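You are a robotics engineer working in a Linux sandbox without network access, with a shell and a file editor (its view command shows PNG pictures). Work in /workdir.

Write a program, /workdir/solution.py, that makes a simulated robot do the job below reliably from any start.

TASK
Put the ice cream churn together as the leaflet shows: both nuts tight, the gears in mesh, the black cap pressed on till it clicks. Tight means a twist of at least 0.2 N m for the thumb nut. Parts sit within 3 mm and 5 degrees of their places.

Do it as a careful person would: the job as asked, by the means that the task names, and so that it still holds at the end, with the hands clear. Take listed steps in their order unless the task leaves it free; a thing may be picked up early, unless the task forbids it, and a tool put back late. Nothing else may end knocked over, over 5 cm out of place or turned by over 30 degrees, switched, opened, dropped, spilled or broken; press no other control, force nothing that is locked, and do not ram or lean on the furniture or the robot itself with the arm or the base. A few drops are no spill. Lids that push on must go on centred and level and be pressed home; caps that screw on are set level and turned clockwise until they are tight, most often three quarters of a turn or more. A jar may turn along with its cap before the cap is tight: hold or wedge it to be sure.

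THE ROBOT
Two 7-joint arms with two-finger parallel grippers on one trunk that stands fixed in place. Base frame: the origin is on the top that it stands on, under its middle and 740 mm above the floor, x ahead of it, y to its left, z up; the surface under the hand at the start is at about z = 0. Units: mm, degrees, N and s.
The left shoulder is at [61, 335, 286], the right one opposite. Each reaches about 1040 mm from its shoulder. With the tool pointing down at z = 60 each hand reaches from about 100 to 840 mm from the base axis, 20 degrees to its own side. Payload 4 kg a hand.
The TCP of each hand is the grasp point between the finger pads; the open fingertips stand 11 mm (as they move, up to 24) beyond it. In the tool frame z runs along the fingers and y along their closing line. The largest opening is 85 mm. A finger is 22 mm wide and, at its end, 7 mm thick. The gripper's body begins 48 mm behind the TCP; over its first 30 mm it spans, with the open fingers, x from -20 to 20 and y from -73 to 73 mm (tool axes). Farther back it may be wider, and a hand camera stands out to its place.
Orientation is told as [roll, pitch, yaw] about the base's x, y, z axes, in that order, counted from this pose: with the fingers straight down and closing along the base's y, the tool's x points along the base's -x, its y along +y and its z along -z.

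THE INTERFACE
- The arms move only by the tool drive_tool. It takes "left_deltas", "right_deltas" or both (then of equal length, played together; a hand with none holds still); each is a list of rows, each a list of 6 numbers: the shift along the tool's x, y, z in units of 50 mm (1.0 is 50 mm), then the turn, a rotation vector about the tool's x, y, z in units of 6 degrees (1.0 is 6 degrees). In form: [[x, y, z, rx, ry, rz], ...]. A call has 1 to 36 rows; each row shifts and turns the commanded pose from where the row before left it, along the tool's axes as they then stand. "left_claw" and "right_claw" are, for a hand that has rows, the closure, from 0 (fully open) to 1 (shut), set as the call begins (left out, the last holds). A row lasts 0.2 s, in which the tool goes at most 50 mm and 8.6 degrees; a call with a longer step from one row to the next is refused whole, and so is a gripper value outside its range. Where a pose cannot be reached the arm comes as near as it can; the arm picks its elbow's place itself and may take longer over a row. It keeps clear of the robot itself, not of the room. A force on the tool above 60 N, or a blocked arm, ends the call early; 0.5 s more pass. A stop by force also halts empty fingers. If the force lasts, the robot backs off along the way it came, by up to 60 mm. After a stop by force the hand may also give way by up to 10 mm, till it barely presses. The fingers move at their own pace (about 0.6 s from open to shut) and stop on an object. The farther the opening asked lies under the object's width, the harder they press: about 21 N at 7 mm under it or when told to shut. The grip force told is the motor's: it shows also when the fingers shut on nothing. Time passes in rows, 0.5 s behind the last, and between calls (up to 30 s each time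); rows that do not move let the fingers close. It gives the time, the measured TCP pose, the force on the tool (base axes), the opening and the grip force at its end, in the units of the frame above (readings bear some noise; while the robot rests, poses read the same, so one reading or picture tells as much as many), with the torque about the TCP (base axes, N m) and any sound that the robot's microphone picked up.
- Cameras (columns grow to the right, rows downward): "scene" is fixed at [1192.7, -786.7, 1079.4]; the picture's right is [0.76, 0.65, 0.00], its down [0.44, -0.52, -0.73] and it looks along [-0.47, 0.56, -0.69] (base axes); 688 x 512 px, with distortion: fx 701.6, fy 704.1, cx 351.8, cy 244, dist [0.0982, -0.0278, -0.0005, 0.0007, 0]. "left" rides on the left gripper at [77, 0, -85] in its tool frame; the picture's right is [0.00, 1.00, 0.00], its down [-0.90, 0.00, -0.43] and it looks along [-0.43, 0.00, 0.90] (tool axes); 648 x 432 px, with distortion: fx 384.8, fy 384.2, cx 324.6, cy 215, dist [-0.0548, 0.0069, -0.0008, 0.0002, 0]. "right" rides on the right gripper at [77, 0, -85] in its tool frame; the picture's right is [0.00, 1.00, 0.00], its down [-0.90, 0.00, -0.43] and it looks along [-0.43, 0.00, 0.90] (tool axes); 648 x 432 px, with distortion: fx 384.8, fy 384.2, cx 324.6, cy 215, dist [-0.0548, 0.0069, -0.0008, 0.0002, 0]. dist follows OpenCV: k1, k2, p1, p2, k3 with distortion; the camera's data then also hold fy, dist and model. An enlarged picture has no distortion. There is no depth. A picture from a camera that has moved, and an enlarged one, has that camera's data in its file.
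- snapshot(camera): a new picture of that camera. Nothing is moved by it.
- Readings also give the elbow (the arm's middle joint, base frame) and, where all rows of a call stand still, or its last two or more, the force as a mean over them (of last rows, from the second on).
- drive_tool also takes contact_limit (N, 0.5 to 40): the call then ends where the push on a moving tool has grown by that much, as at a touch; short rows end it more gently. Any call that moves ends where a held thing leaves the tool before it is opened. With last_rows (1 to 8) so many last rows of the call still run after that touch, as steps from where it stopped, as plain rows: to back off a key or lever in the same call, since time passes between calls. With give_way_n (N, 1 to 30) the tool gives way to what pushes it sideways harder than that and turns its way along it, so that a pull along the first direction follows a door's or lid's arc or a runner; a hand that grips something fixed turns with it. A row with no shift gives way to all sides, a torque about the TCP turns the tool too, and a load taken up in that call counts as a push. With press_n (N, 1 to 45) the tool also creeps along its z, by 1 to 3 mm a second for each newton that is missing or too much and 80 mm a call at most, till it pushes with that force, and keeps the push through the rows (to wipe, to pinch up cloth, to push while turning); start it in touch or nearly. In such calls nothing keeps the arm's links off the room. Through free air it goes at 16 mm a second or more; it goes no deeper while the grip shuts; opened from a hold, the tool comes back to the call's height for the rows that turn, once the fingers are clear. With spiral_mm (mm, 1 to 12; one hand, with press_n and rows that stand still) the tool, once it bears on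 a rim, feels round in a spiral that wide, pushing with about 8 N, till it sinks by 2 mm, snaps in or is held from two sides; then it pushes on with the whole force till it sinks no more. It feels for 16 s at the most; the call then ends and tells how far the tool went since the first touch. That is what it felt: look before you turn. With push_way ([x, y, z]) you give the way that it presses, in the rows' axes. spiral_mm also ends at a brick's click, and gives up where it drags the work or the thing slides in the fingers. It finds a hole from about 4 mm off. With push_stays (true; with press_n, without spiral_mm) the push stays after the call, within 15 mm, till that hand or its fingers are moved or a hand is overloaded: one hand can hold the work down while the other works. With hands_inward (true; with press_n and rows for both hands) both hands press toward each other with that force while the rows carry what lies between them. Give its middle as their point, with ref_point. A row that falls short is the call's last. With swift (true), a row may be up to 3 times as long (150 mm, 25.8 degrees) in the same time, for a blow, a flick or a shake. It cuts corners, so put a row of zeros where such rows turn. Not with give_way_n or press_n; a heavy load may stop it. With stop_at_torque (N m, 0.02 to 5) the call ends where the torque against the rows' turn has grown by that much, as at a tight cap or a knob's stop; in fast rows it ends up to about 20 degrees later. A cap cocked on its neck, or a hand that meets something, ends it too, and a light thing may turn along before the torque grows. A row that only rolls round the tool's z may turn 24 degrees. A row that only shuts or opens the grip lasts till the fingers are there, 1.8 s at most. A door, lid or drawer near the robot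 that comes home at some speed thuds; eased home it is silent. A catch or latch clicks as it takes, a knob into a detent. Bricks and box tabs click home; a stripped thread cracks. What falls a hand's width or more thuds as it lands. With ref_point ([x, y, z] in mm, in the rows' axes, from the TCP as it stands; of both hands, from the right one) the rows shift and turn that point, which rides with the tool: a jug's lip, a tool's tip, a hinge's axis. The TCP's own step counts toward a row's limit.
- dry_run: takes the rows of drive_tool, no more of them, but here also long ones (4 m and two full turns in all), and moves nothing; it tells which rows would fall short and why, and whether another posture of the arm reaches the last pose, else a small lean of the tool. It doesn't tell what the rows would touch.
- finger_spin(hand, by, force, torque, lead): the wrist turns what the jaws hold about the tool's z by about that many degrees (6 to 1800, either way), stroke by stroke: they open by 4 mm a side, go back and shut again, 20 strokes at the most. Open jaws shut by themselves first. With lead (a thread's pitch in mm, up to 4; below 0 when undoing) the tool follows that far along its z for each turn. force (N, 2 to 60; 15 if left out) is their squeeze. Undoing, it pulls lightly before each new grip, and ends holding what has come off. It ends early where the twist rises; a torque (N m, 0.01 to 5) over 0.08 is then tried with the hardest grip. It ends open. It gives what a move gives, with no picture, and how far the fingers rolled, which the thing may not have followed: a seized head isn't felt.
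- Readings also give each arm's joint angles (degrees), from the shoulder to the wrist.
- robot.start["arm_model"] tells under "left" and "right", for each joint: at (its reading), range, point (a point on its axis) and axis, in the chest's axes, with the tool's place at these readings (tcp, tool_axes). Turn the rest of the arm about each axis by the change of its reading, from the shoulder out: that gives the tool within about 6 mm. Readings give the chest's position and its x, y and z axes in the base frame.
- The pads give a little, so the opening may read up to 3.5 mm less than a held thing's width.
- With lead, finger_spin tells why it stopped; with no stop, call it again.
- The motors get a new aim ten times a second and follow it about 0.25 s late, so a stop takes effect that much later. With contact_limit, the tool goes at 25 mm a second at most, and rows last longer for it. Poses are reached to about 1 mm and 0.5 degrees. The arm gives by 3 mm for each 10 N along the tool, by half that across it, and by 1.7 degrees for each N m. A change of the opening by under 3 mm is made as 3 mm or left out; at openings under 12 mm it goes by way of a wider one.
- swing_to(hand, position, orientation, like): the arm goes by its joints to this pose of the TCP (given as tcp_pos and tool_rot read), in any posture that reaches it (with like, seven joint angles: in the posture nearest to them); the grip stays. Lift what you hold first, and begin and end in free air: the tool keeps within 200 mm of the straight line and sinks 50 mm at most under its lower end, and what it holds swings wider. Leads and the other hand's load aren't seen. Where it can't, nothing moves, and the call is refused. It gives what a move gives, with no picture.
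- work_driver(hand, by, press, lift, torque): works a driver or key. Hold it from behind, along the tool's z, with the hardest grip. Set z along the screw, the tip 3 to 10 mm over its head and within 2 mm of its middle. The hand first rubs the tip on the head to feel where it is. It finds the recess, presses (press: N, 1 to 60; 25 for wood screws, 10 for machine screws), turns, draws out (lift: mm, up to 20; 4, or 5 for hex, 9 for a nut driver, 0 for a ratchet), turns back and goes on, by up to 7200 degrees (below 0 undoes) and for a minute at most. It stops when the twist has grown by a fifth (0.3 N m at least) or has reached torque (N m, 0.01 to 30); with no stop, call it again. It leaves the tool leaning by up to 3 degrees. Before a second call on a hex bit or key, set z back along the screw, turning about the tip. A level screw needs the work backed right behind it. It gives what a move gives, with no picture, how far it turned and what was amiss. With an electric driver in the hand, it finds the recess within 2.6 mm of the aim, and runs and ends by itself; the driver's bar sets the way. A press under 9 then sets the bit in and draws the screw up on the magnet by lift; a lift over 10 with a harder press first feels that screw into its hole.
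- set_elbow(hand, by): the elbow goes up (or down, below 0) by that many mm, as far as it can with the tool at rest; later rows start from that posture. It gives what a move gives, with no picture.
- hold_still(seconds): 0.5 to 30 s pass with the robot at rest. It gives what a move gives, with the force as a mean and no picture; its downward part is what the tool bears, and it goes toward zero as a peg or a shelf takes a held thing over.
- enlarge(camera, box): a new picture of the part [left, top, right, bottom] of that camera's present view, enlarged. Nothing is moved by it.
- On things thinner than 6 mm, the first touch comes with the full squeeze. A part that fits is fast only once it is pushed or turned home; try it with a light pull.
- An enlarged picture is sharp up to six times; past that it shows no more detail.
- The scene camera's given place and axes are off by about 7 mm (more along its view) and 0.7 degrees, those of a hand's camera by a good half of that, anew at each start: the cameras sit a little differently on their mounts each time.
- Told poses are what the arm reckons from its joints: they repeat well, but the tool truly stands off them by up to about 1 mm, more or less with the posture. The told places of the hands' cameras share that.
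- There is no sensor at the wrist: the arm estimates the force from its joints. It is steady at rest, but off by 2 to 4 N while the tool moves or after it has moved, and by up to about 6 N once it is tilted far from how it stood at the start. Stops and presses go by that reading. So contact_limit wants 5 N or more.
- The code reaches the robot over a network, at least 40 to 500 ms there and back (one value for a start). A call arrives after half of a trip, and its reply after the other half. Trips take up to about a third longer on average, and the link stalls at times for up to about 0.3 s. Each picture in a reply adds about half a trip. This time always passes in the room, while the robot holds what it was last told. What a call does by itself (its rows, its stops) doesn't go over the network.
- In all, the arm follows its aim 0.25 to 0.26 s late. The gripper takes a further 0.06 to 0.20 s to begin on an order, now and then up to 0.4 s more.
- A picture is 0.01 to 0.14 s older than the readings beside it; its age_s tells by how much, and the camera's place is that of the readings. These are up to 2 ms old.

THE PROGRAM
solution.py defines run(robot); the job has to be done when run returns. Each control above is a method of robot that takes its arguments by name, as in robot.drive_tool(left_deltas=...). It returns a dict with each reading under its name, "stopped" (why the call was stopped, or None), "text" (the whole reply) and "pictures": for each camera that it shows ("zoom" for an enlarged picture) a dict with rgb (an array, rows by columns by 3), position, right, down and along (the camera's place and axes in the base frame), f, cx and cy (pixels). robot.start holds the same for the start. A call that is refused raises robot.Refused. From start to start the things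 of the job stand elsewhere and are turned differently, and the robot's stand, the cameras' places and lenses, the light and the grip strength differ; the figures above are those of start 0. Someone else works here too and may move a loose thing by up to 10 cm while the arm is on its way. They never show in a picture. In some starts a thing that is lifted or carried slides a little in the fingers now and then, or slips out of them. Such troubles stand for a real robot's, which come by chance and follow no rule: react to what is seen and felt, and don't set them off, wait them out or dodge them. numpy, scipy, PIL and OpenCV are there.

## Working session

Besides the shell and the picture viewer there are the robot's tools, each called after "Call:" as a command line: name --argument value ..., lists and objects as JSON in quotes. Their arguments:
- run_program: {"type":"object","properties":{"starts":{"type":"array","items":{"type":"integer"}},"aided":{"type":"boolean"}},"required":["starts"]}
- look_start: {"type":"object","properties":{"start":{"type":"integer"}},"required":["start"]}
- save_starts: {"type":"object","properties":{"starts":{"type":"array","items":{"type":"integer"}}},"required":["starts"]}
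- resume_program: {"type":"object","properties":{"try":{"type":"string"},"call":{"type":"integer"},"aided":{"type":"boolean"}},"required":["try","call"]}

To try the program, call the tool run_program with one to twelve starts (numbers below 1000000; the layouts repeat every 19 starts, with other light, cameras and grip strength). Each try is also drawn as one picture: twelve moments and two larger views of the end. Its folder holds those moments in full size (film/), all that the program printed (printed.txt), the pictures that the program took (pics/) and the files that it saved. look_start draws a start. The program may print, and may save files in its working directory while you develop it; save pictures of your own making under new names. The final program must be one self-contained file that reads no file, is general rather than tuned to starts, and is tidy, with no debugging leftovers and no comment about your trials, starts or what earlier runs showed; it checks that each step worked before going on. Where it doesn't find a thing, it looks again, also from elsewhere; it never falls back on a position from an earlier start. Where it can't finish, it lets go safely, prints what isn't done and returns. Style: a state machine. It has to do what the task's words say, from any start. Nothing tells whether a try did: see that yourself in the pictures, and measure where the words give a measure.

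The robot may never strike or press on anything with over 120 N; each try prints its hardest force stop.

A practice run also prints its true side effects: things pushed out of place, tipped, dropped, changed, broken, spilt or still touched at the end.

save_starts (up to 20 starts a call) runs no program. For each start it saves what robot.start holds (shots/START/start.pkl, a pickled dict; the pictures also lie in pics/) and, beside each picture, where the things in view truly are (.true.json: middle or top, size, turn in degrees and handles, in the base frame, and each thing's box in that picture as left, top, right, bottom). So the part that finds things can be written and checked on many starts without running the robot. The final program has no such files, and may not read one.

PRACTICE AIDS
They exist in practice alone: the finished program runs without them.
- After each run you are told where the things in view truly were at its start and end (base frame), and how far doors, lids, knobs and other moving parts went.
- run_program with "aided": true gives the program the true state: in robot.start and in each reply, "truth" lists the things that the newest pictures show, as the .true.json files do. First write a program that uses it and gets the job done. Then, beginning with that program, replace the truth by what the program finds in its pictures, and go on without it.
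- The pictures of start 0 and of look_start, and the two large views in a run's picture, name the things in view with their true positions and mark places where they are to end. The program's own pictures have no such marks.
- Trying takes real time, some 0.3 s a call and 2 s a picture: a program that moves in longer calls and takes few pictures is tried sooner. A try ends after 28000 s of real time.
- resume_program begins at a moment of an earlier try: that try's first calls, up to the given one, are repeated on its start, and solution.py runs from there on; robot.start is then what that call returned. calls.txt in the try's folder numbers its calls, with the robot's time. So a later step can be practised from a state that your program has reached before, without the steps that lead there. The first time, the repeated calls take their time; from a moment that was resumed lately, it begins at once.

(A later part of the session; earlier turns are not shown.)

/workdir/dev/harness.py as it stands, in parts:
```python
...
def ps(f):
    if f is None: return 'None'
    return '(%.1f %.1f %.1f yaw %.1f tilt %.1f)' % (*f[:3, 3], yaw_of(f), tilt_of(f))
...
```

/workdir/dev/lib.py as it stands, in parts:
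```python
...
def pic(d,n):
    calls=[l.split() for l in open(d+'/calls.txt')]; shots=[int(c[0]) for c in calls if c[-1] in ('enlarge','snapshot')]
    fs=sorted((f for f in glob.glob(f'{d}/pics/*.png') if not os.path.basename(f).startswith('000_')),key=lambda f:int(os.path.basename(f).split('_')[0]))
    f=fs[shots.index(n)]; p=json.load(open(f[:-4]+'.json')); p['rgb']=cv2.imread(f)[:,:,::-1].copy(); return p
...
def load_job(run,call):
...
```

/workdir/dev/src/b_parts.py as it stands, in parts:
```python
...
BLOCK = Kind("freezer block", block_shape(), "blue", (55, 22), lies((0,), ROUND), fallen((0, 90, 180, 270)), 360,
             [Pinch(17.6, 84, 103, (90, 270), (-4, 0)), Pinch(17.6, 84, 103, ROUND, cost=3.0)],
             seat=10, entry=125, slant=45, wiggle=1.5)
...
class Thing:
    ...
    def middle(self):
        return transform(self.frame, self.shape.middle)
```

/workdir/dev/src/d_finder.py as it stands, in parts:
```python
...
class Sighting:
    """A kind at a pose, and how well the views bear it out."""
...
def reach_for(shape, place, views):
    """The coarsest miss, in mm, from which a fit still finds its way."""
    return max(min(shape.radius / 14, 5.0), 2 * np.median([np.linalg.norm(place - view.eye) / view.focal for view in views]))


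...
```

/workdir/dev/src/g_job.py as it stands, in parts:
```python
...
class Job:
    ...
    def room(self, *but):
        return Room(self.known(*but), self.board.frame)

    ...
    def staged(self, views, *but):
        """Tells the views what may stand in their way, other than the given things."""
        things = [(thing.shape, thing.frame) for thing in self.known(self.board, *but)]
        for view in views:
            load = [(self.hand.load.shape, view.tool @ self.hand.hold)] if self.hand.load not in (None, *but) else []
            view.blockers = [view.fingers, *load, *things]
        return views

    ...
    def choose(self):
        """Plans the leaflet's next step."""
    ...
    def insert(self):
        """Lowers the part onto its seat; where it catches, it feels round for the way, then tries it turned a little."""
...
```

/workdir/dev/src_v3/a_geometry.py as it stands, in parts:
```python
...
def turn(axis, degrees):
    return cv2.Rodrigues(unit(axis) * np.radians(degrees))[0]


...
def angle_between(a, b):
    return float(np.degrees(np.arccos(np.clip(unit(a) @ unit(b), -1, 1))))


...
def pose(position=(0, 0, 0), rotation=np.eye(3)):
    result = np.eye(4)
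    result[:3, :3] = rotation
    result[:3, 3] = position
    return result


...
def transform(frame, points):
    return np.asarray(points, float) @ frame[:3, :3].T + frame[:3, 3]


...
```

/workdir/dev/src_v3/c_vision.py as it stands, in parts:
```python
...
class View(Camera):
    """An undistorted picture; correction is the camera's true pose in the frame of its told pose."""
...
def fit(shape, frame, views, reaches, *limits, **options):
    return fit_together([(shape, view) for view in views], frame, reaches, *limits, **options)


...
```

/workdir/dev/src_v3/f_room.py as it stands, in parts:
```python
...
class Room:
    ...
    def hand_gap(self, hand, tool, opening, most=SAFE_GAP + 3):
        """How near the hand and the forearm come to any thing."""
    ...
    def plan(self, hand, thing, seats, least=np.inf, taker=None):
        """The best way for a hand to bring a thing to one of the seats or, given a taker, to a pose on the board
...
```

```bash
cd /workdir/dev; cat harness.py trace.py lib.py lv.py mont.py c3.py
```

```text
# ================================================================ DEV ONLY
import os, pickle, time, json
np.set_printoptions(suppress=True, precision=2, linewidth=200)
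LOGF = open('log.txt', 'w', buffering=1)
class Spy:
    def __init__(s, robot):
        s.r = robot; s.start = robot.start; s.Refused = robot.Refused; s.n = 0; s.t = robot.start['time_s']; s.t0 = time.time(); s.truth = robot.start.get('truth')
    def __getattr__(s, name):
        f = getattr(s.r, name)
        def g(**k):
            try: r = f(**k)
            except s.r.Refused as e:
                s.n += 1; log('REFUSED', name, e); raise
            s.n += 1
            s.t = r.get('time_s', s.t)
            if 'truth' in r: s.truth = r['truth']
            if name not in ('snapshot', 'enlarge'):
                side = k.get('hand') or ('left' if 'left_deltas' in k else 'right')
                o = {a: (len(b) if a.endswith('deltas') else (round(b, 2) if isinstance(b, float) else b)) for a, b in k.items()}
                skip = ('left_', 'right_', 'chest', 'time_s', 'text', 'pictures', 'truth', 'stopped')
                ex = {a: b for a, b in r.items() if not a.startswith(skip) and 'joints allow' not in a}
                log('   ', name, o, *[r.get(side + '_' + q) for q in ('tcp_pos', 'tool_rot', 'wrist_force', 'width')], 'j', (r.get(side + '_joint angles') or [])[5:], r['stopped'] or '', ex or '')
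            return r
        return g
SPY = None
def log(*a):
    print(f'[{SPY.n} {SPY.t:.0f}s r{time.time() - SPY.t0:.0f} c{time.process_time():.0f}]' if SPY else '', *a, file=LOGF)
def ps(f):
    if f is None: return 'None'
    return '(%.1f %.1f %.1f yaw %.1f tilt %.1f)' % (*f[:3, 3], yaw_of(f), tilt_of(f))
NAMES = {'steel canister': CANISTER, 'freezer block': BLOCK, 'churn paddle': PADDLE, 'white canister lid': LID, 'red bridge': BRIDGE, 'small gear': GEAR,
         'crank gear': CRANK, 'thumb nut': NUT, 'pin cap': CAP, 'churn pail': PAIL, 'ice cream churn leaflet': LEAFLET}
def truth_things(truth):
    out = []
    for t in truth:
        k = NAMES.get(t['name'])
        if k is None: continue
        R = turn(Z, t['yaw']) @ turn(X, t['tilt'])
        f = pose(np.array(t['centre']) - R @ k.shape.middle, R)
        if k is LEAFLET: f = upright((*t['centre'][:2], 0), t['yaw'])
        out.append(Thing(k, f))
        if k is PAIL: out.append(Thing(BOARD, f))
    return out
def overlay(name, view, items, scale=1):
    im = cv2.resize(view.rgb[:, :, ::-1], None, fx=scale, fy=scale, interpolation=cv2.INTER_CUBIC)
    im = (255 * (im / 255.) ** 0.8).astype(np.uint8)
    for sh, fr in items:
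        if fr is None: continue
        idx = view.edges(sh, fr)
        if len(idx[0]) == 0: continue
        for q in view.trace(sh, fr, *idx)[1]:
            cv2.circle(im, (int((q[0] + .5) * scale * 16 - 8), int((q[1] + .5) * scale * 16 - 8)), 14, (255, 0, 255), -1, cv2.LINE_AA, 4)
    if name: cv2.imwrite(name + '.jpg', im)
    return im


# ---- DEV: tracing, overlays, checkpoints
DEV = json.load(open('/workdir/dev/dev.json'))
os.makedirs('ov', exist_ok=True)
OVN = [0]
def save_ov(tag, views, sighting):
    ims = []
    for v in views[:3]:
        im = overlay(None, v, [(sighting.kind.shape, sighting.frame)])
        ims.append(cv2.resize(im, (648, 432), interpolation=cv2.INTER_AREA))
    OVN[0] += 1
    name = '%03d_%d_%s_%s' % (OVN[0], SPY.n, tag, sighting.kind.name.replace(' ', ''))
    if ims: cv2.imwrite('ov_' + name + '.jpg', np.hstack(ims), [cv2.IMWRITE_JPEG_QUALITY, 85])
    return name
def diff(a, b):
    return 'd=%s r=%s' % (b[:3, 3] - a[:3, 3], turn_vector(b[:3, :3] @ a[:3, :3].T))
_track, _recognise, _track_held, _is_gone = track, recognise, track_held, is_gone
QUIET = [False]
def track(kind, frame, views, *a, **k):
    s = _track(kind, frame, views, *a, **k)
    if not QUIET[0]: log('TRACK', save_ov('track', views, s), 'match %.2f len %.0f' % (s.match, s.length), ps(s.frame), diff(frame, s.frame))
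    return s
def is_gone(thing, view):
    QUIET[0] = True; r = _is_gone(thing, view); QUIET[0] = False
    if r: log('GONE', save_ov('gone', [view], Sighting(thing.kind, thing.frame, [view])))
    return r
def recognise(kind, place, views, *a, **k):
    s = _recognise(kind, place, views, *a, **k)
    log('RECOG', save_ov('recog', views, s) if len(views) <= 2 and s.match > .3 else kind.name, place, 'match %.2f len %.0f merit %.0f' % (s.match, s.length, s.merit), ps(s.frame))
    return s
def track_held(kind, hold, view):
    s = _track_held(kind, hold, view); h = inverse(view.tool) @ s.frame
    log('HELD', save_ov('held', [view], s), 'match %.2f len %.0f' % (s.match, s.length), 'tool axes', diff(hold, h), 'hold', h[:3, 3])
    return s
CK = {}
def snapshot_state(job, name):
    idx = lambda t: None if t is None else job.parts.index(t)
    p = job.plan
    return dict(state=name, n=SPY.n, things=[(t.frame, t.home) for t in [job.pail, job.board, job.leaflet] + job.parts], hand=job.hands.index(job.hand),
        hands=[dict(correction=h.correction, calibrated=h.calibrated, width=h.width, tool=h.tool, hold=h.hold, load=idx(h.load)) for h in job.hands],
        plan=p and dict(vars(p), hand=job.hands.index(p.hand), thing=idx(p.thing)), last_seen=job.last_seen)
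def restore_state(job, c):
    for t, (f, home) in zip([job.pail, job.board, job.leaflet] + job.parts, c['things']): t.frame, t.home = f, home
    job.hand = job.hands[c['hand']]; job.last_seen = c['last_seen']
    for h, d in zip(job.hands, c['hands']):
        vars(h).update(d); h.load = None if d['load'] is None else job.parts[d['load']]
    if c['plan']:
        job.plan = Plan.__new__(Plan); vars(job.plan).update(c['plan'], hand=job.hands[c['plan']['hand']], thing=job.parts[c['plan']['thing']])
STATES = [n for n in 'get_ready survey choose approach grasp carry set_down align insert tighten press_home let_go snap_cap verify recover inspect_seat finish give_up put_back'.split() if hasattr(Job, n)]
def wrap_state(name):
    f = getattr(Job, name)
    def g(self):
        if name == 'get_ready' and DEV.get('resume'):
            C = pickle.load(open(DEV['resume'] + '/ckpt.pkl', 'rb')); c = C[DEV['call']]
            restore_state(self, c); SPY.n = c['n']; log('RESUMED', c['state'])
            return getattr(self, DEV.get('state') or c['state'])
        CK[SPY.n] = snapshot_state(self, name); pickle.dump(CK, open('ckpt.pkl', 'wb'))
        p = self.plan
        log('STATE', name, *(['plan', p.hand.side, p.thing.kind.name, 'final' if p.final else 'REST', 'from', ps(p.thing.frame), 'lean %.0f' % angle_between((p.thing.frame @ p.grip)[:3, 2], -Z), 'grip', p.grip[:3, 3], 'goal', ps(p.goal)] if name == 'approach' else [p.thing.kind.name] if p else []))
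        if name == 'choose' and sum(t.home for t in self.parts) >= DEV.get('stop_after', 99): return None
        if name == 'choose':
            for t in self.parts:
                if t.kind.name in DEV.get('skip', ()) and t.frame is not None and not t.home: t.home = True
            if self.setbacks > DEV.get('max_setbacks', 99):
                t = [t for t in self.parts if not t.home][0]
                if t.kind in (NUT, BLOCK, GEAR) and t.frame is not None and DEV.get('go_on'): log('DEV SKIP', t.kind.name); t.home = True; self.setbacks = self.regrasps = 0
                else: log('DEV STOP'); return None
        if self.setbacks > DEV.get('max_setbacks', 99) + 2 or SPY.t > DEV.get('max_time', 1e9): log('DEV STOP'); return None
        try: return f(self)
        except (Trouble, self.robot.Refused) as e:
            log('TROUBLE', name, e); raise
        except Exception:
            import traceback; log('CRASH', traceback.format_exc()); print('CRASH', traceback.format_exc()[-400:]); return None
    g.__name__ = name; setattr(Job, name, g)
for _n in STATES: wrap_state(_n)
def run(robot):
    global SPY
    if DEV.get('resume') and 'arm_model' not in robot.start:
        robot.start['arm_model'] = pickle.load(open('/workdir/shots/0/start.pkl', 'rb'))['arm_model']
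    SPY = Spy(robot)
    Job(SPY).run()
    log('END')
import glob,sys,os,json,pickle,time
for _f in sorted(glob.glob('/workdir/dev/src/*.py')): exec(compile(open(_f).read(),_f,'exec'))
exec(open('/workdir/dev/harness.py').read().replace("open('log.txt', 'w', buffering=1)","sys.stdout"))
from mont import mont
def pic(d,n):
    calls=[l.split() for l in open(d+'/calls.txt')]; shots=[int(c[0]) for c in calls if c[-1] in ('enlarge','snapshot')]
    fs=sorted((f for f in glob.glob(f'{d}/pics/*.png') if not os.path.basename(f).startswith('000_')),key=lambda f:int(os.path.basename(f).split('_')[0]))
    f=fs[shots.index(n)]; p=json.load(open(f[:-4]+'.json')); p['rgb']=cv2.imread(f)[:,:,::-1].copy(); return p
def dataset(d):
    D=pickle.load(open(d+'/data.pkl','rb')); out=[]
    for tag,side,n,tool,w in D['views']:
        v=View(pic(d,n),D['cal'][side],w); v.tag=tag; v.side=side; out.append(v)
    return D,out
class FakeRobot:
    Refused=KeyError
    def __init__(s,n): s.start=pickle.load(open(f'/workdir/shots/{n%19}/start.pkl','rb'))
def load_job(run,call):
    d='/workdir/runs/'+run.replace(':','_start'); C=pickle.load(open(d+'/ckpt.pkl','rb'))
    c=C[max(k for k in C if k<=call)]; job=Job(FakeRobot(int(run.split(':')[1])))
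    src=open('/workdir/dev/trace.py').read(); i=src.index('def restore_state'); j=src.index('STATES ='); exec(src[i:j],globals())
    restore_state(job,c)
    for h in job.hands:
        h.told=h.tool; h.roll=float(h.posture(h.tool)[2]); h.width=c['hands'][job.hands.index(h)].get('width',85.)
    print('loaded',c['n'],c['state']); return job
import sys,re
d=sys.argv[1]; a=int(sys.argv[2]) if len(sys.argv)>2 else 0; b=int(sys.argv[3]) if len(sys.argv)>3 else 10**9
mode=sys.argv[4] if len(sys.argv)>4 else ''
import glob
lastn=lastk=None
kindof=lambda t:t.split()[1].split('_')[-1]
d=glob.glob('/workdir/runs/'+d.replace(':','_start'))[0]
for l in open(d+'/log.txt'):
    m=re.match(r'\[(\d+) (\d+)s r(\d+) c(\d+)\]\s*(.*)',l)
    if not m:
        if a<=n<=b and not re.match(r'(left_|right_|chest|fingers|strokes|stopped)',l): print(l.rstrip()[:200])
        continue
    n=int(m[1]); t=m[5]
    if not a<=n<=b: continue
    if t.startswith('time_s'): continue
    if t.startswith('TRACK') and n==lastn and kindof(t)==lastk: continue
    lastn,lastk=n,(kindof(t) if t.startswith('TRACK') else '')
    t=re.sub(r'stopped in row .{0,20}: the force on the tool changed.*?(tool got|measured one)','TOUCH',t)
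    t=re.sub(r'^(TRACK|HELD) (\d+)_\d+_(track|held)_',r'\1 \2 ',t)
    call=re.match(r'(drive_tool|set_elbow|finger_spin|hold_still|swing_to)',t)
    special=call and re.search(r'stopped|heard|contact|press|finger_spin|reach',t)
    if 'a' not in mode and ((call and not special) or t.startswith('RECOG') and 'r' not in mode): continue
    if t.startswith('STATE') and not t.startswith(('STATE approach','STATE survey')) and 'a' not in mode: continue
    t=re.sub(r"'(left|right)_deltas': ",'n',t); t=re.sub(r"'(left|right)_claw': ",'claw ',t); t=t.replace('drive_tool ','').replace("'",'').replace('; the commanded pose is now the measured one','').replace('freezer block','block').replace('freezerblock','block')
    t=re.sub(r' j \[.*?\]','',t) if 'j' not in mode else t
    t=re.sub(r'push_way: \[.*?\]','',t); t=re.sub(r'\s+',' ',t).replace(', ',' ').replace('[ ','[').replace(' ]',']')
    print(f'{n} {m[2]}s'+(f' r{m[3]} c{m[4]}' if 't' in mode else ''),t[:int(330)])
import sys,cv2,numpy as np,os
def mont(files,out='/tmp/a.png',cols=3,w=648,gamma=1.0):
    ims=[]
    for f in files:
        a=cv2.imread(f) if isinstance(f,str) else f
        if a is None: continue
        a=cv2.resize(a,(w,int(a.shape[0]*w/a.shape[1])),interpolation=cv2.INTER_AREA if w<a.shape[1] else cv2.INTER_CUBIC)
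        if gamma!=1: a=(255*(a/255.)**gamma).astype(np.uint8)
        if isinstance(f,str): cv2.putText(a,os.path.basename(f)[:-4],(4,14),0,0.5,(0,255,255),1)
        ims.append(a)
    h=max(a.shape[0] for a in ims)
    ims=[cv2.copyMakeBorder(a,0,h-a.shape[0],0,0,0) for a in ims]
    while len(ims)%cols: ims.append(ims[0]*0)
    cv2.imwrite(out,np.vstack([np.hstack(ims[i:i+cols]) for i in range(0,len(ims),cols)]))
if __name__=='__main__':
    mont(sys.argv[3:],cols=int(sys.argv[1]),w=int(sys.argv[2]),gamma=float(os.environ.get('G',1)),out=os.environ.get('O','/tmp/a.png'))
import sys; sys.path.insert(0,'/workdir/dev')
from lib import *
import io, contextlib, re
for run in sys.argv[2:]:
    d='/workdir/runs/'+run.replace(':','_start'); L=open(d+'/log.txt').read()
    for m in re.finditer(r'\[(\d+) .*\] STATE approach plan \w+ '+sys.argv[1],L):
        n=int(m[1])
        with contextlib.redirect_stdout(io.StringIO()): job=load_job(run,n)
        t=time.time(); job.choose(); p=job.plan
        print(run,n,p.hand.side,p.final,'lean %.0f'%angle_between((p.thing.frame@p.grip)[:3,2],-Z),p.grip[:3,3],'open %.0f'%p.opening,'gap pick %.1f'%job.room(p.thing).hand_gap(p.hand,p.origin@p.grip,p.opening),'gap goal %.1f'%job.room(p.thing).hand_gap(p.hand,p.goal@p.grip,p.width+6),'%.1fs'%(time.time()-t))
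```

```bash
cd /workdir/dev; cat ../runs/011_start21/printed.txt; python3 lv.py 011:21 0 400 | cut -c1-260 | head -120
```

```text
grasp: the freezer block slipped out of the fingers
approach: the freezer block isn't where it was
grasp: the fingers didn't close on the freezer block as they should
choose: no hand can take the freezer block
grasp: the fingers didn't close on the freezer block as they should
grasp: the fingers didn't close on the freezer block as they should
choose: no hand can take the freezer block
grasp: the fingers didn't close on the freezer block as they should
Not done: freezer block, paddle, lid, bridge, thumb nut, thumb nut, small gear, crank gear, black cap
4 12s STATE survey
14 22s TRACK 002 pail match 0.62 len 2001 (549.5 45.6 11.0 yaw 90.1 tilt 0.0) d=[-0.45 0.22 -0.01] r=[-0.03 -0.02 0.01]
22 50s TRACK 004 pail match 0.63 len 6019 (549.7 45.7 11.0 yaw 90.0 tilt 0.0) d=[0.07 0.08 -0.02] r=[-0.03 0.02 -0.02]
45 152s STATE approach plan right canister final from (476.3 -286.9 9.6 yaw 0.7 tilt 2.8) lean 3 grip [-37.21 -13.54 118.41] goal (549.7 45.7 21.0 yaw 30.0 tilt 0.0)
56 170s TRACK 013 canister match 0.64 len 445 (478.6 -291.2 10.4 yaw 0.2 tilt 0.1) d=[2.3 -4.3 0.85] r=[-2.05 -1.7 -0.56]
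57 174s {n13 contact_limit: 6.0} [443.3 -304.7 129.4] [-0.1 0.2 110.2] [1.1 0.5 1.0] 27.1 
60 177s HELD 014 canister match 0.74 len 363 tool axes d=[-0.5 0.35 0.5] r=[-0.25 -0.16 -0.67] hold [-0.5 -39.25 118.92]
67 188s HELD 015 canister match 0.69 len 340 tool axes d=[0.34 0.35 0.06] r=[-0.17 0.13 0.08] hold [-0.16 -38.89 118.98]
67 188s TRACK 016 pail match 0.67 len 2940 (548.8 45.3 10.5 yaw 90.1 tilt 0.2) d=[-0.92 -0.35 -0.46] r=[0.15 0.03 0.19]
69 198s {n24 contact_limit: 6.0} [524.6 15.2 139.5] [-0.6 0.2 139.7] [-0.2 0.2 3.1] 3.6 
73 203s TRACK 017 canister match 0.78 len 511 (549.8 45.4 20.9 yaw 30.4 tilt 0.1) d=[0.92 0.1 0.34] r=[0.02 -0.15 0.23]
73 203s STATE approach plan right block final from (515.2 -188.8 11.2 yaw -90.0 tilt 0.5) lean 0 grip [-4. 0. 113.92] goal (592.8 1.6 20.5 yaw -44.9 tilt 0.0)
77 213s TRACK 020 block match 0.62 len 307 (514.2 -187.9 11.0 yaw -90.1 tilt 0.4) d=[-0.96 0.84 -0.28] r=[0.2 -0.3 -0.1]
78 217s {n12 contact_limit: 6.0} [514.8 -184.1 125.2] [-0.1 0.3 89.7] [0.6 0.5 2.3] 39.9 
81 220s HELD 021 block match 0.62 len 267 tool axes d=[-1.85 0.49 0.03] r=[-0.35 -0.5 -0.16] hold [2.15 0.49 113.95]
88 231s HELD 022 block match 0.64 len 278 tool axes d=[0.19 -0.33 0.59] r=[-0.05 0.19 -0.27] hold [2.33 0.17 114.54]
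88 231s TRACK 023 pail match 0.64 len 2461 (549.0 45.4 10.7 yaw 89.9 tilt 0.1) d=[0.15 0.04 0.23] r=[0.07 -0.04 -0.2]
90 241s {n28 contact_limit: 6.0} [592.1 3.1 135.3] [-0.4 0.4 134.3] [1.0 -0.6 2.1] 18.2 
93 244s TRACK 024 block match 0.58 len 116 (592.9 1.4 21.2 yaw -45.0 tilt 0.0) d=[0.1 -0.07 0.4] r=[0.01 0.04 0.02]
93 244s STATE approach plan right block final from (514.7 -108.7 13.1 yaw 90.1 tilt 0.4) lean 0 grip [-4. 0. 113.92] goal (505.2 89.3 20.7 yaw 134.9 tilt 0.0)
97 252s TRACK 027 block match 0.53 len 294 (513.9 -109.1 12.6 yaw 89.7 tilt 0.6) d=[-0.86 -0.49 -0.45] r=[0.42 0.17 -0.36]
98 256s {n13 contact_limit: 6.0} [514.7 -114.6 127.4] [-0.4 -0.2 89.7] [1.0 1.5 1.5] 39.3 
100 259s {n6} [514.7 -114.5 163.0] [-0.4 -0.2 89.2] [0.1 1.0 -0.8] 0.0 stopped in row 6 (right hand): the held thing left the tool 
100 259s TROUBLE grasp the block slipped out of the fingers
101 261s STATE survey block
107 275s TRACK 028 pail match 0.11 len 493 (593.9 68.5 11.0 yaw 121.5 tilt 0.0) d=[-0.38 -0.7 0.] r=[-0.01 -0.02 0.25]
111 291s STATE approach plan right block final from (675.5 -219.8 11.4 yaw -105.7 tilt 0.3) lean 0 grip [-4. 0. 113.92] goal (505.1 1.6 20.7 yaw -135.1 tilt 0.0)
115 298s TRACK 033 block match 0.54 len 300 (673.6 -219.6 12.1 yaw -105.6 tilt 0.5) d=[-1.81 0.2 0.72] r=[-0.19 0.21 0.08]
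116 302s {n12 contact_limit: 6.0} [676.6 -214.0 126.7] [0.1 -0.3 -105.7] [-0.2 0.8 1.9] 39.6 
119 305s HELD 034 block match 0.51 len 273 tool axes d=[-0.63 -0.8 0.16] r=[0.47 -0.04 0.24] hold [-4.63 -0.8 114.08]
126 317s HELD 035 block match 0.44 len 240 tool axes d=[0.35 0.44 -0.09] r=[-0.34 0.37 -0.51] hold [-4.28 -0.36 113.99]
126 317s TRACK 036 pail match 0.62 len 2415 (548.9 45.4 10.6 yaw 90.1 tilt 0.1) d=[-0.09 0.02 -0.13] r=[0.12 -0.07 0.12]
128 328s {n28 contact_limit: 6.0} [510.1 5.9 136.8] [0.0 0.0 -135.2] [0.0 -0.4 0.8] 18.2 TOUCH 
129 328s HELD 037 block match 0.62 len 124 tool axes d=[-5.08 -0.27 -0.06] r=[0.16 -3.43 0.22] hold [-9.36 -0.62 113.93]
132 331s TRACK 038 block match 0.53 len 130 (504.9 1.7 20.4 yaw -134.4 tilt 0.1) d=[-0.21 0.19 -0.21] r=[-0.04 0.12 0.68]
132 331s STATE approach plan right block final from (655.0 -109.4 11.4 yaw -90.2 tilt 1.0) lean 1 grip [-4. 0. 113.92] goal (505.0 89.2 20.6 yaw 135.1 tilt 0.0)
136 338s TRACK 041 block match 0.53 len 292 (653.7 -110.4 12.2 yaw -90.0 tilt 0.4) d=[-1.35 -1.05 0.74] r=[-1.3 0.02 0.18]
137 341s {n12 contact_limit: 6.0} [655.3 -105.5 126.2] [0.1 -0.4 -90.0] [0.4 -1.1 2.3] 39.3 
140 344s HELD 042 block match 0.50 len 269 tool axes d=[0.19 0.31 0.26] r=[-0.28 -0.28 0.21] hold [-3.81 0.31 114.17]
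147 359s HELD 043 block match 0.51 len 273 tool axes d=[0.37 0.32 0.25] r=[-0.1 0.5 0.01] hold [-3.45 0.63 114.42]
147 359s TRACK 044 pail match 0.72 len 2292 (549.0 45.5 10.5 yaw 90.0 tilt 0.1) d=[0.14 0.06 -0.16] r=[0.09 0. -0.03]
149 369s {n28 contact_limit: 6.0} [509.0 87.0 137.4] [-0.5 0.2 135.2] [0.6 -0.8 0.7] 18.2 TOUCH 
150 369s HELD 045 block match 0.49 len 103 tool axes d=[-4.13 0.13 -0.03] r=[-0.12 -2.88 0.04] hold [-7.58 0.76 114.4]
152 373s {n5 contact_limit: 6.0} [508.3 87.4 137.6] [-0.4 2.6 136.8] [0.6 -1.0 0.3] 18.2 TOUCH 
153 390s {n5 press_n: 8.0  spiral_mm: 3.0} [509.7 86.7 137.0] [-0.7 2.4 137.7] [-1.1 3.5 4.7] 18.2 {the right tool went since the first touch: [1.4 -0.8 -0.6]}
156 393s TRACK 046 block match 0.52 len 128 (506.0 89.5 20.9 yaw 134.9 tilt 0.2) d=[0.84 0.27 0.47] r=[-0.08 0.21 -2.53]
156 393s STATE approach plan right block REST from (521.0 -60.1 24.8 yaw 171.0 tilt 89.8) lean 45 grip [-15.25 0. 108.29] goal (562.3 -219.1 11.0 yaw -60.0 tilt 0.0)
160 402s TRACK 049 block match 0.34 len 133 (521.1 -63.1 24.0 yaw -174.0 tilt 88.9) d=[0.16 -3.03 -0.79] r=[-0.34 1.59 -0.43]
160 402s TROUBLE approach the block isnt where it was
161 404s STATE survey block
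167 418s TRACK 050 pail match 0.10 len 432 (588.0 72.6 11.0 yaw 119.8 tilt 0.0) d=[-1.39 -1.35 0.01] r=[-0.01 0.01 4.32]
171 433s STATE approach plan right block REST from (520.6 -60.2 23.1 yaw 161.1 tilt 89.7) lean 30 grip [-20.43 0. 105.87] goal (562.3 -219.1 11.0 yaw -60.0 tilt 0.0)
175 442s TRACK 055 block match 0.51 len 346 (520.8 -59.7 23.5 yaw 142.0 tilt 90.8) d=[0.19 0.51 0.38] r=[0.9 -0.57 -0.44]
176 445s {n13 contact_limit: 6.0} [480.3 -157.0 43.0] [-3.5 30.6 -115.4] [-0.3 -0.5 0.5] 39.6 
178 448s TROUBLE grasp the fingers didnt close on the block as they should
179 450s STATE survey block
184 458s TRACK 056 pail match 0.11 len 424 (588.6 75.5 11.0 yaw 109.3 tilt 0.0) d=[-1.65 0.97 -0.] r=[0. 0.01 -0.01]
188 475s TROUBLE choose no hand can take the block
189 506s STATE survey
194 514s TRACK 061 pail match 0.09 len 362 (590.9 70.9 11.0 yaw 106.5 tilt 0.0) d=[3.78 -2.23 -0.] r=[-0. 0.01 -3.57]
198 530s STATE approach plan right block REST from (520.4 -60.2 22.8 yaw 165.1 tilt 89.5) lean 30 grip [-20.43 0. 105.87] goal (562.3 -219.1 11.0 yaw -60.0 tilt 0.0)
202 538s TRACK 066 block match 0.51 len 343 (520.8 -59.4 23.3 yaw 145.8 tilt 90.7) d=[0.38 0.85 0.56] r=[1.3 -0.13 -0.14]
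203 542s {n13 contact_limit: 6.0} [480.8 -157.4 42.6] [-4.5 30.3 -115.9] [-0.8 -0.5 0.8] 39.6 
205 544s TROUBLE grasp the fingers didnt close on the block as they should
206 546s STATE survey block
212 556s TRACK 067 pail match 0.10 len 404 (588.5 75.5 11.0 yaw 109.2 tilt 0.0) d=[-1.28 0.24 -0.] r=[-0. 0.01 -0.9]
216 578s STATE approach plan right block REST from (520.6 -60.2 23.3 yaw 162.5 tilt 89.7) lean 30 grip [-20.43 0. 105.87] goal (562.3 -219.1 11.0 yaw -60.0 tilt 0.0)
220 588s TRACK 072 block match 0.48 len 338 (519.8 -60.0 23.8 yaw 162.5 tilt 89.6) d=[-0.77 0.16 0.5] r=[0.11 0.44 -0.4]
221 592s {n12 contact_limit: 6.0} [480.5 -156.6 45.4] [-4.2 29.8 -116.1] [0.1 -0.8 0.0] 39.6 
223 594s TROUBLE grasp the fingers didnt close on the block as they should
224 596s STATE survey block
229 605s TRACK 073 pail match 0.10 len 419 (588.8 75.5 11.0 yaw 109.2 tilt 0.0) d=[1.17 2.59 -0.] r=[0. 0. 0.13]
233 624s TROUBLE choose no hand can take the block
234 656s STATE survey
239 663s TRACK 078 pail match 0.12 len 492 (590.8 76.2 11.0 yaw 108.2 tilt 0.0) d=[-0.1 0.7 -0.] r=[-0.01 -0.01 0.17]
243 682s STATE approach plan right block REST from (520.8 -60.0 23.2 yaw 164.0 tilt 89.6) lean 30 grip [-20.43 0. 105.87] goal (562.3 -219.1 11.0 yaw -60.0 tilt 0.0)
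246 690s TRACK 083 block match 0.49 len 337 (520.8 -59.3 23.6 yaw 144.1 tilt 90.8) d=[-0.03 0.72 0.37] r=[1.17 -0.22 -0.42]
247 694s {n13 contact_limit: 6.0} [480.2 -156.3 42.7] [-4.0 30.5 -115.9] [-1.2 0.2 1.9] 39.6 
249 696s TROUBLE grasp the fingers didnt close on the block as they should
250 698s DEV STOP
250 698s END
```

```bash
cd /workdir/dev; python3 lv.py 011:21 171 180 ar | cut -c1-300; ls ../runs/011_start21 | head -100 | tr '\n' ' '; cd ../runs/011_start21; python3 /workdir/dev/mont.py 2 800 ov_049* ov_055* ov_053* ov_054*
```

```text
171 433s RECOG 054_171_recog_block [498.47 -108.19 32.71] match 0.51 len 634 merit 266 (520.6 -60.2 23.1 yaw 161.1 tilt 89.7)
171 433s STATE choose block
171 433s STATE approach plan right block REST from (520.6 -60.2 23.1 yaw 161.1 tilt 89.7) lean 30 grip [-20.43 0. 105.87] goal (562.3 -219.1 11.0 yaw -60.0 tilt 0.0)
172 439s {n6 claw 0.54} [547.5 -167.0 168.9] [1.5 14.8 -101.9] [1.1 1.1 0.3] 39.6 
174 442s {n7} [473.9 -179.0 83.5] [-4.0 29.6 -115.7] [0.4 0.0 -0.5] 39.6 
175 442s TRACK 055 block match 0.51 len 346 (520.8 -59.7 23.5 yaw 142.0 tilt 90.8) d=[0.19 0.51 0.38] r=[0.9 -0.57 -0.44]
175 442s STATE grasp block
176 445s {n13 contact_limit: 6.0} [480.3 -157.0 43.0] [-3.5 30.6 -115.4] [-0.3 -0.5 0.5] 39.6 
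177 446s {n1 claw 1.0} [480.1 -157.1 42.9] [-3.1 31.0 -115.2] [-0.3 0.6 0.2] 0.0 
178 448s {n1 claw 0.54} [480.1 -157.1 42.9] [-3.1 31.0 -115.2] [-0.1 0.3 0.2] 39.9 
178 448s TROUBLE grasp the fingers didnt close on the block as they should
178 448s STATE recover block
179 450s {n8} [472.7 -179.3 81.7] [-3.1 31.0 -115.2] [-0.5 2.0 -2.5] 39.9 
179 450s STATE choose block
179 450s STATE survey block
180 454s {n19} [419.0 -60.6 380.7] [0.0 -0.2 0.2] [-0.3 1.1 -1.8] 39.9 
calls.txt ckpt.pkl film film.png log.txt ov ov_001_14_recog_pail.jpg ov_002_14_track_pail.jpg ov_003_14_track_pail.jpg ov_004_22_track_pail.jpg ov_005_22_track_pail.jpg ov_006_22_track_pail.jpg ov_007_29_recog_crankgear.jpg ov_008_33_recog_thumbnut.jpg ov_009_37_recog_thumbnut.jpg ov_010_37_recog_smallgear.jpg ov_011_41_recog_thumbnut.jpg ov_012_45_recog_blackcap.jpg ov_013_56_track_canister.jpg ov_014_60_held_canister.jpg ov_015_67_held_canister.jpg ov_016_67_track_pail.jpg ov_017_73_track_canister.jpg ov_018_73_track_canister.jpg ov_019_73_track_canister.jpg ov_020_77_track_freezerblock.jpg ov_021_81_held_freezerblock.jpg ov_022_88_held_freezerblock.jpg ov_023_88_track_pail.jpg ov_024_93_track_freezerblock.jpg ov_025_93_track_freezerblock.jpg ov_026_93_track_freezerblock.jpg ov_027_97_track_freezerblock.jpg ov_028_107_track_pail.jpg ov_029_107_track_pail.jpg ov_030_107_track_pail.jpg ov_031_107_recog_freezerblock.jpg ov_032_111_recog_freezerblock.jpg ov_033_115_track_freezerblock.jpg ov_034_119_held_freezerblock.jpg ov_035_126_held_freezerblock.jpg ov_036_126_track_pail.jpg ov_037_129_held_freezerblock.jpg ov_038_132_track_freezerblock.jpg ov_039_132_track_freezerblock.jpg ov_040_132_track_freezerblock.jpg ov_041_136_track_freezerblock.jpg ov_042_140_held_freezerblock.jpg ov_043_147_held_freezerblock.jpg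 ov_044_147_track_pail.jpg ov_045_150_held_freezerblock.jpg ov_046_156_track_freezerblock.jpg ov_047_156_track_freezerblock.jpg ov_048_156_track_freezerblock.jpg ov_049_160_track_freezerblock.jpg ov_050_167_track_pail.jpg ov_051_167_track_pail.jpg ov_052_167_track_pail.jpg ov_053_167_recog_freezerblock.jpg ov_054_171_recog_freezerblock.jpg ov_055_175_track_freezerblock.jpg ov_056_184_track_pail.jpg ov_057_184_track_pail.jpg ov_058_184_track_pail.jpg ov_059_184_recog_freezerblock.jpg ov_060_188_recog_freezerblock.jpg ov_061_194_track_pail.jpg ov_062_194_track_pail.jpg ov_063_194_track_pail.jpg ov_064_194_recog_freezerblock.jpg ov_065_198_recog_freezerblock.jpg ov_066_202_track_freezerblock.jpg ov_067_212_track_pail.jpg ov_068_212_track_pail.jpg ov_069_212_track_pail.jpg ov_070_212_recog_freezerblock.jpg ov_071_216_recog_freezerblock.jpg ov_072_220_track_freezerblock.jpg ov_073_229_track_pail.jpg ov_074_229_track_pail.jpg ov_075_229_track_pail.jpg ov_076_229_recog_freezerblock.jpg ov_077_233_recog_freezerblock.jpg ov_078_239_track_pail.jpg ov_079_239_track_pail.jpg ov_080_239_track_pail.jpg ov_081_239_recog_freezerblock.jpg ov_082_243_recog_freezerblock.jpg ov_083_246_track_freezerblock.jpg pics printed.txt solution.py 
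```

View /tmp/a.png

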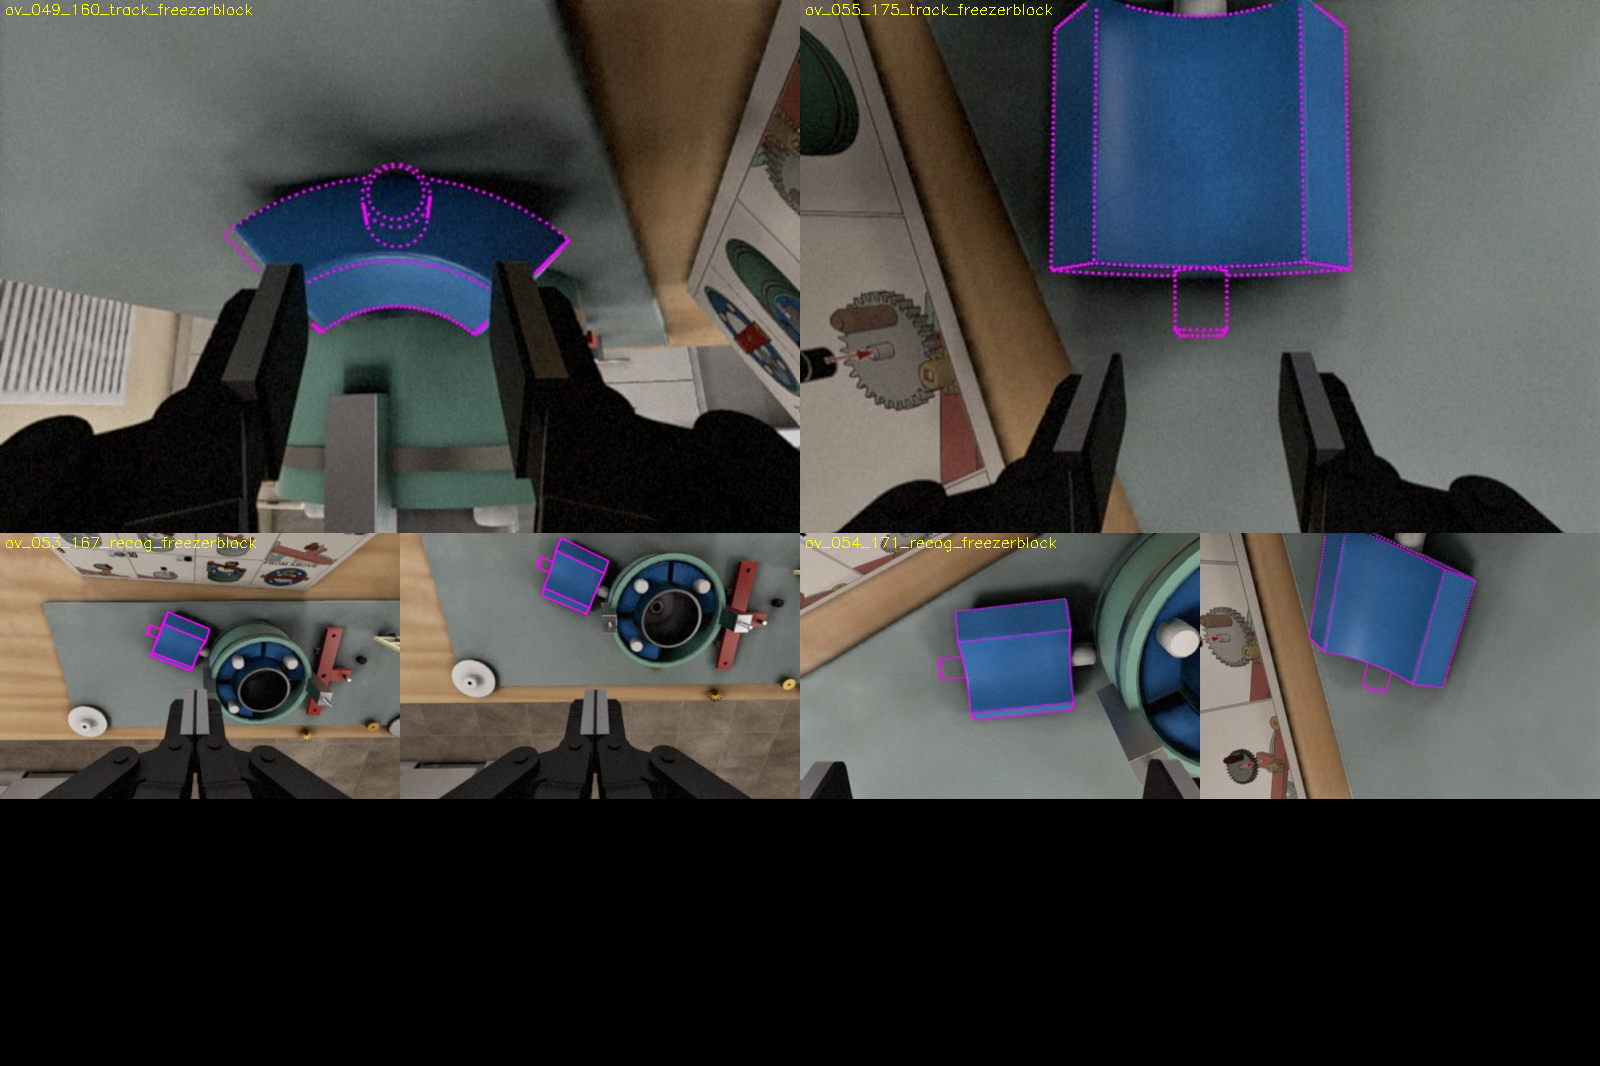

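```bash
cd /workdir/dev; cp -r src src_v4; cat > t1.py <<'EOF'
import sys; sys.path.insert(0,'/workdir/dev')
from lib import *
job=load_job('011:21',171); d='/workdir/runs/011_start21'
h=job.hand; blk=job.plan.thing if False else [p for p in job.parts if p.kind is BLOCK and not p.home][0]
print(ps(blk.frame), blk.frame[:3,2])
calls=[l.split() for l in open(d+'/calls.txt')]
flip=pose((0,0,83),turn(X,180))
for group in ([108,109,110,111],[161,162,163,164,165,166,167],[168,169,170,171],[185,186,187,188],[195,196,197,198]):
    shots=[int(c[0]) for c in calls if c[-1] in ('enlarge','snapshot') and int(c[0]) in group]
    views=job.staged([View(pic(d,n),h.correction,85 if calls[[int(c[0]) for c in calls].index(n)][-1]=='enlarge' else 0) for n in shots],blk)
    if group[0]==108:
        for v in views: v.blockers=v.blockers[:2]
    out=[]
    for f in (blk.frame, blk.frame@flip):
        r=reach_for(BLOCK.shape,blk.middle(),views)
        g=fit(BLOCK.shape,f,views,r*np.array([1,.5,.3]),(3,3,3),(5,5,5)); s=Sighting(BLOCK,g,views)
        print(shots,'match %.2f len %.0f merit %.0f'%(s.match,s.length,s.merit),ps(g))
true=g
blk.frame=true
job.last_seen=None; job.setbacks=0
t=time.time()
try:
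    job.choose(); p=job.plan
    print(p.hand.side,p.final,'lean %.0f'%angle_between((p.thing.frame@p.grip)[:3,2],-Z),p.grip[:3,3],ps(p.goal),'open %.0f'%p.opening,'gap pick %.1f'%job.room(p.thing).hand_gap(p.hand,p.origin@p.grip,p.opening))
except Trouble as e: print(e)
print(time.time()-t)
print('gap to the rest', job.room(blk).tree.query(transform(true,BLOCK.shape.cloud))[0].min())
EOF
OMP_NUM_THREADS=1 python3 t1.py
```

```text
loaded 171 approach
(520.6 -60.2 23.1 yaw 161.1 tilt 89.7) [-0.4  -0.92  0.  ]
[109, 111] match 0.47 len 589 merit 185 (520.1 -60.2 22.8 yaw 163.5 tilt 89.7)
[109, 111] match 0.53 len 639 merit 298 (487.7 -136.2 24.8 yaw 172.3 tilt 90.2)
[165, 167] match 0.59 len 709 merit 412 (520.3 -60.4 23.4 yaw 175.7 tilt 88.7)
[165, 167] match 0.65 len 837 merit 563 (486.1 -136.2 25.4 yaw 179.1 tilt 91.6)
[169, 171] match 0.51 len 634 merit 266 (520.6 -60.2 23.1 yaw 160.6 tilt 89.8)
[169, 171] match 0.56 len 668 merit 352 (487.6 -136.3 23.5 yaw 160.1 tilt 90.2)
[186, 188] match 0.50 len 627 merit 250 (520.7 -59.8 23.5 yaw 159.3 tilt 89.8)
[186, 188] match 0.55 len 658 merit 332 (487.7 -135.9 23.7 yaw 157.8 tilt 90.1)
[196, 198] match 0.52 len 646 merit 283 (520.4 -60.2 22.8 yaw 165.0 tilt 89.5)
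[196, 198] match 0.57 len 684 merit 378 (487.4 -136.4 23.5 yaw 162.9 tilt 90.4)
no hand can take the freezer block
56.62172079086304
gap to the rest 2.262475489460038
```

```bash
cd /workdir/dev; for s in 19 20 22 26 27 30 31 32 33 34 36; do echo "== $s: $(grep -c 'torque asked for' ../runs/011_start$s/log.txt) tight, snap $(grep -c "snap'" ../runs/011_start$s/log.txt)"; grep TROUBLE ../runs/011_start$s/log.txt | cut -c1-150; done; python3 lv.py 011:32 0 999 | grep -n -i "lid" | head -20 | cut -c1-250
```

```text
== 19: 2 tight, snap 1
== 20: 2 tight, snap 1
[57 182s r568 c87] TROUBLE approach the canister has been moved
== 22: 2 tight, snap 1
== 26: 2 tight, snap 1
[58 179s r582 c88] TROUBLE grasp the canister slipped out of the fingers
[96 270s r808 c110] TROUBLE grasp the freezer block slipped out of the fingers
[297 875s r2407 c189] TROUBLE carry the thumb nut slipped out of the fingers
== 27: 2 tight, snap 1
[61 204s r613 c92] TROUBLE carry the canister slipped out of the fingers
[223 607s r1526 c182] TROUBLE carry the lid slipped out of the fingers
== 30: 2 tight, snap 1
[198 499s r1346 c149] TROUBLE approach the lid isn't where it was
== 31: 2 tight, snap 1
[310 1080s r2829 c191] TROUBLE carry the small gear slipped out of the fingers
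== 32: 2 tight, snap 1
[212 513s r1514 c151] TROUBLE insert the lid stays 53 mm above its seat
== 33: 2 tight, snap 1
[240 521s r1467 c157] TROUBLE carry the thumb nut slipped out of the fingers
== 34: 2 tight, snap 1
[324 1127s r2945 c211] TROUBLE carry the small gear slipped out of the fingers
== 36: 2 tight, snap 1
[196 486s r1305 c140] TROUBLE grasp the fingers didn't close on the lid as they should
54:179 422s STATE approach plan right lid final from (375.1 -335.1 11.2 yaw 0.1 tilt 1.5) lean 1 grip [0. 0. 37.03] goal (527.2 32.2 129.5 yaw -15.0 tilt 0.0)
55:190 447s TRACK 102 lid match 0.89 len 424 (373.6 -334.0 10.8 yaw 0.5 tilt 0.1) d=[-1.45 1.03 -0.36] r=[1.36 -0.26 0.42]
57:194 454s HELD 103 lid match 0.88 len 352 tool axes d=[-0.43 -0.09 0.43] r=[0.08 -0.48 0.01] hold [-0.43 -0.09 37.46]
58:203 467s HELD 104 lid match 0.83 len 333 tool axes d=[0.07 -0.01 -0.09] r=[0.03 0.02 -0.15] hold [-0.36 -0.09 37.37]
63:207 475s HELD 107 lid match 0.81 len 322 tool axes d=[0.43 0.04 -0.1] r=[-0.14 1.32 0.34] hold [0.07 -0.05 37.27]
67:212 513s TROUBLE insert the lid stays 53 mm above its seat
68:214 515s HELD 108 lid match 0.83 len 321 tool axes d=[4. 0.17 -0.91] r=[-0.26 12.22 3.43] hold [3.64 0.07 36.46]
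69:223 528s HELD 109 lid match 0.85 len 328 tool axes d=[-0.05 0. 0.06] r=[0.12 -0.17 0.44] hold [3.59 0.08 36.52]
75:231 544s TRACK 112 lid match 0.84 len 380 (525.7 32.4 128.7 yaw -14.9 tilt 0.1) d=[-0.15 0.55 -0.83] r=[-0.11 -0.02 -0.28]
```

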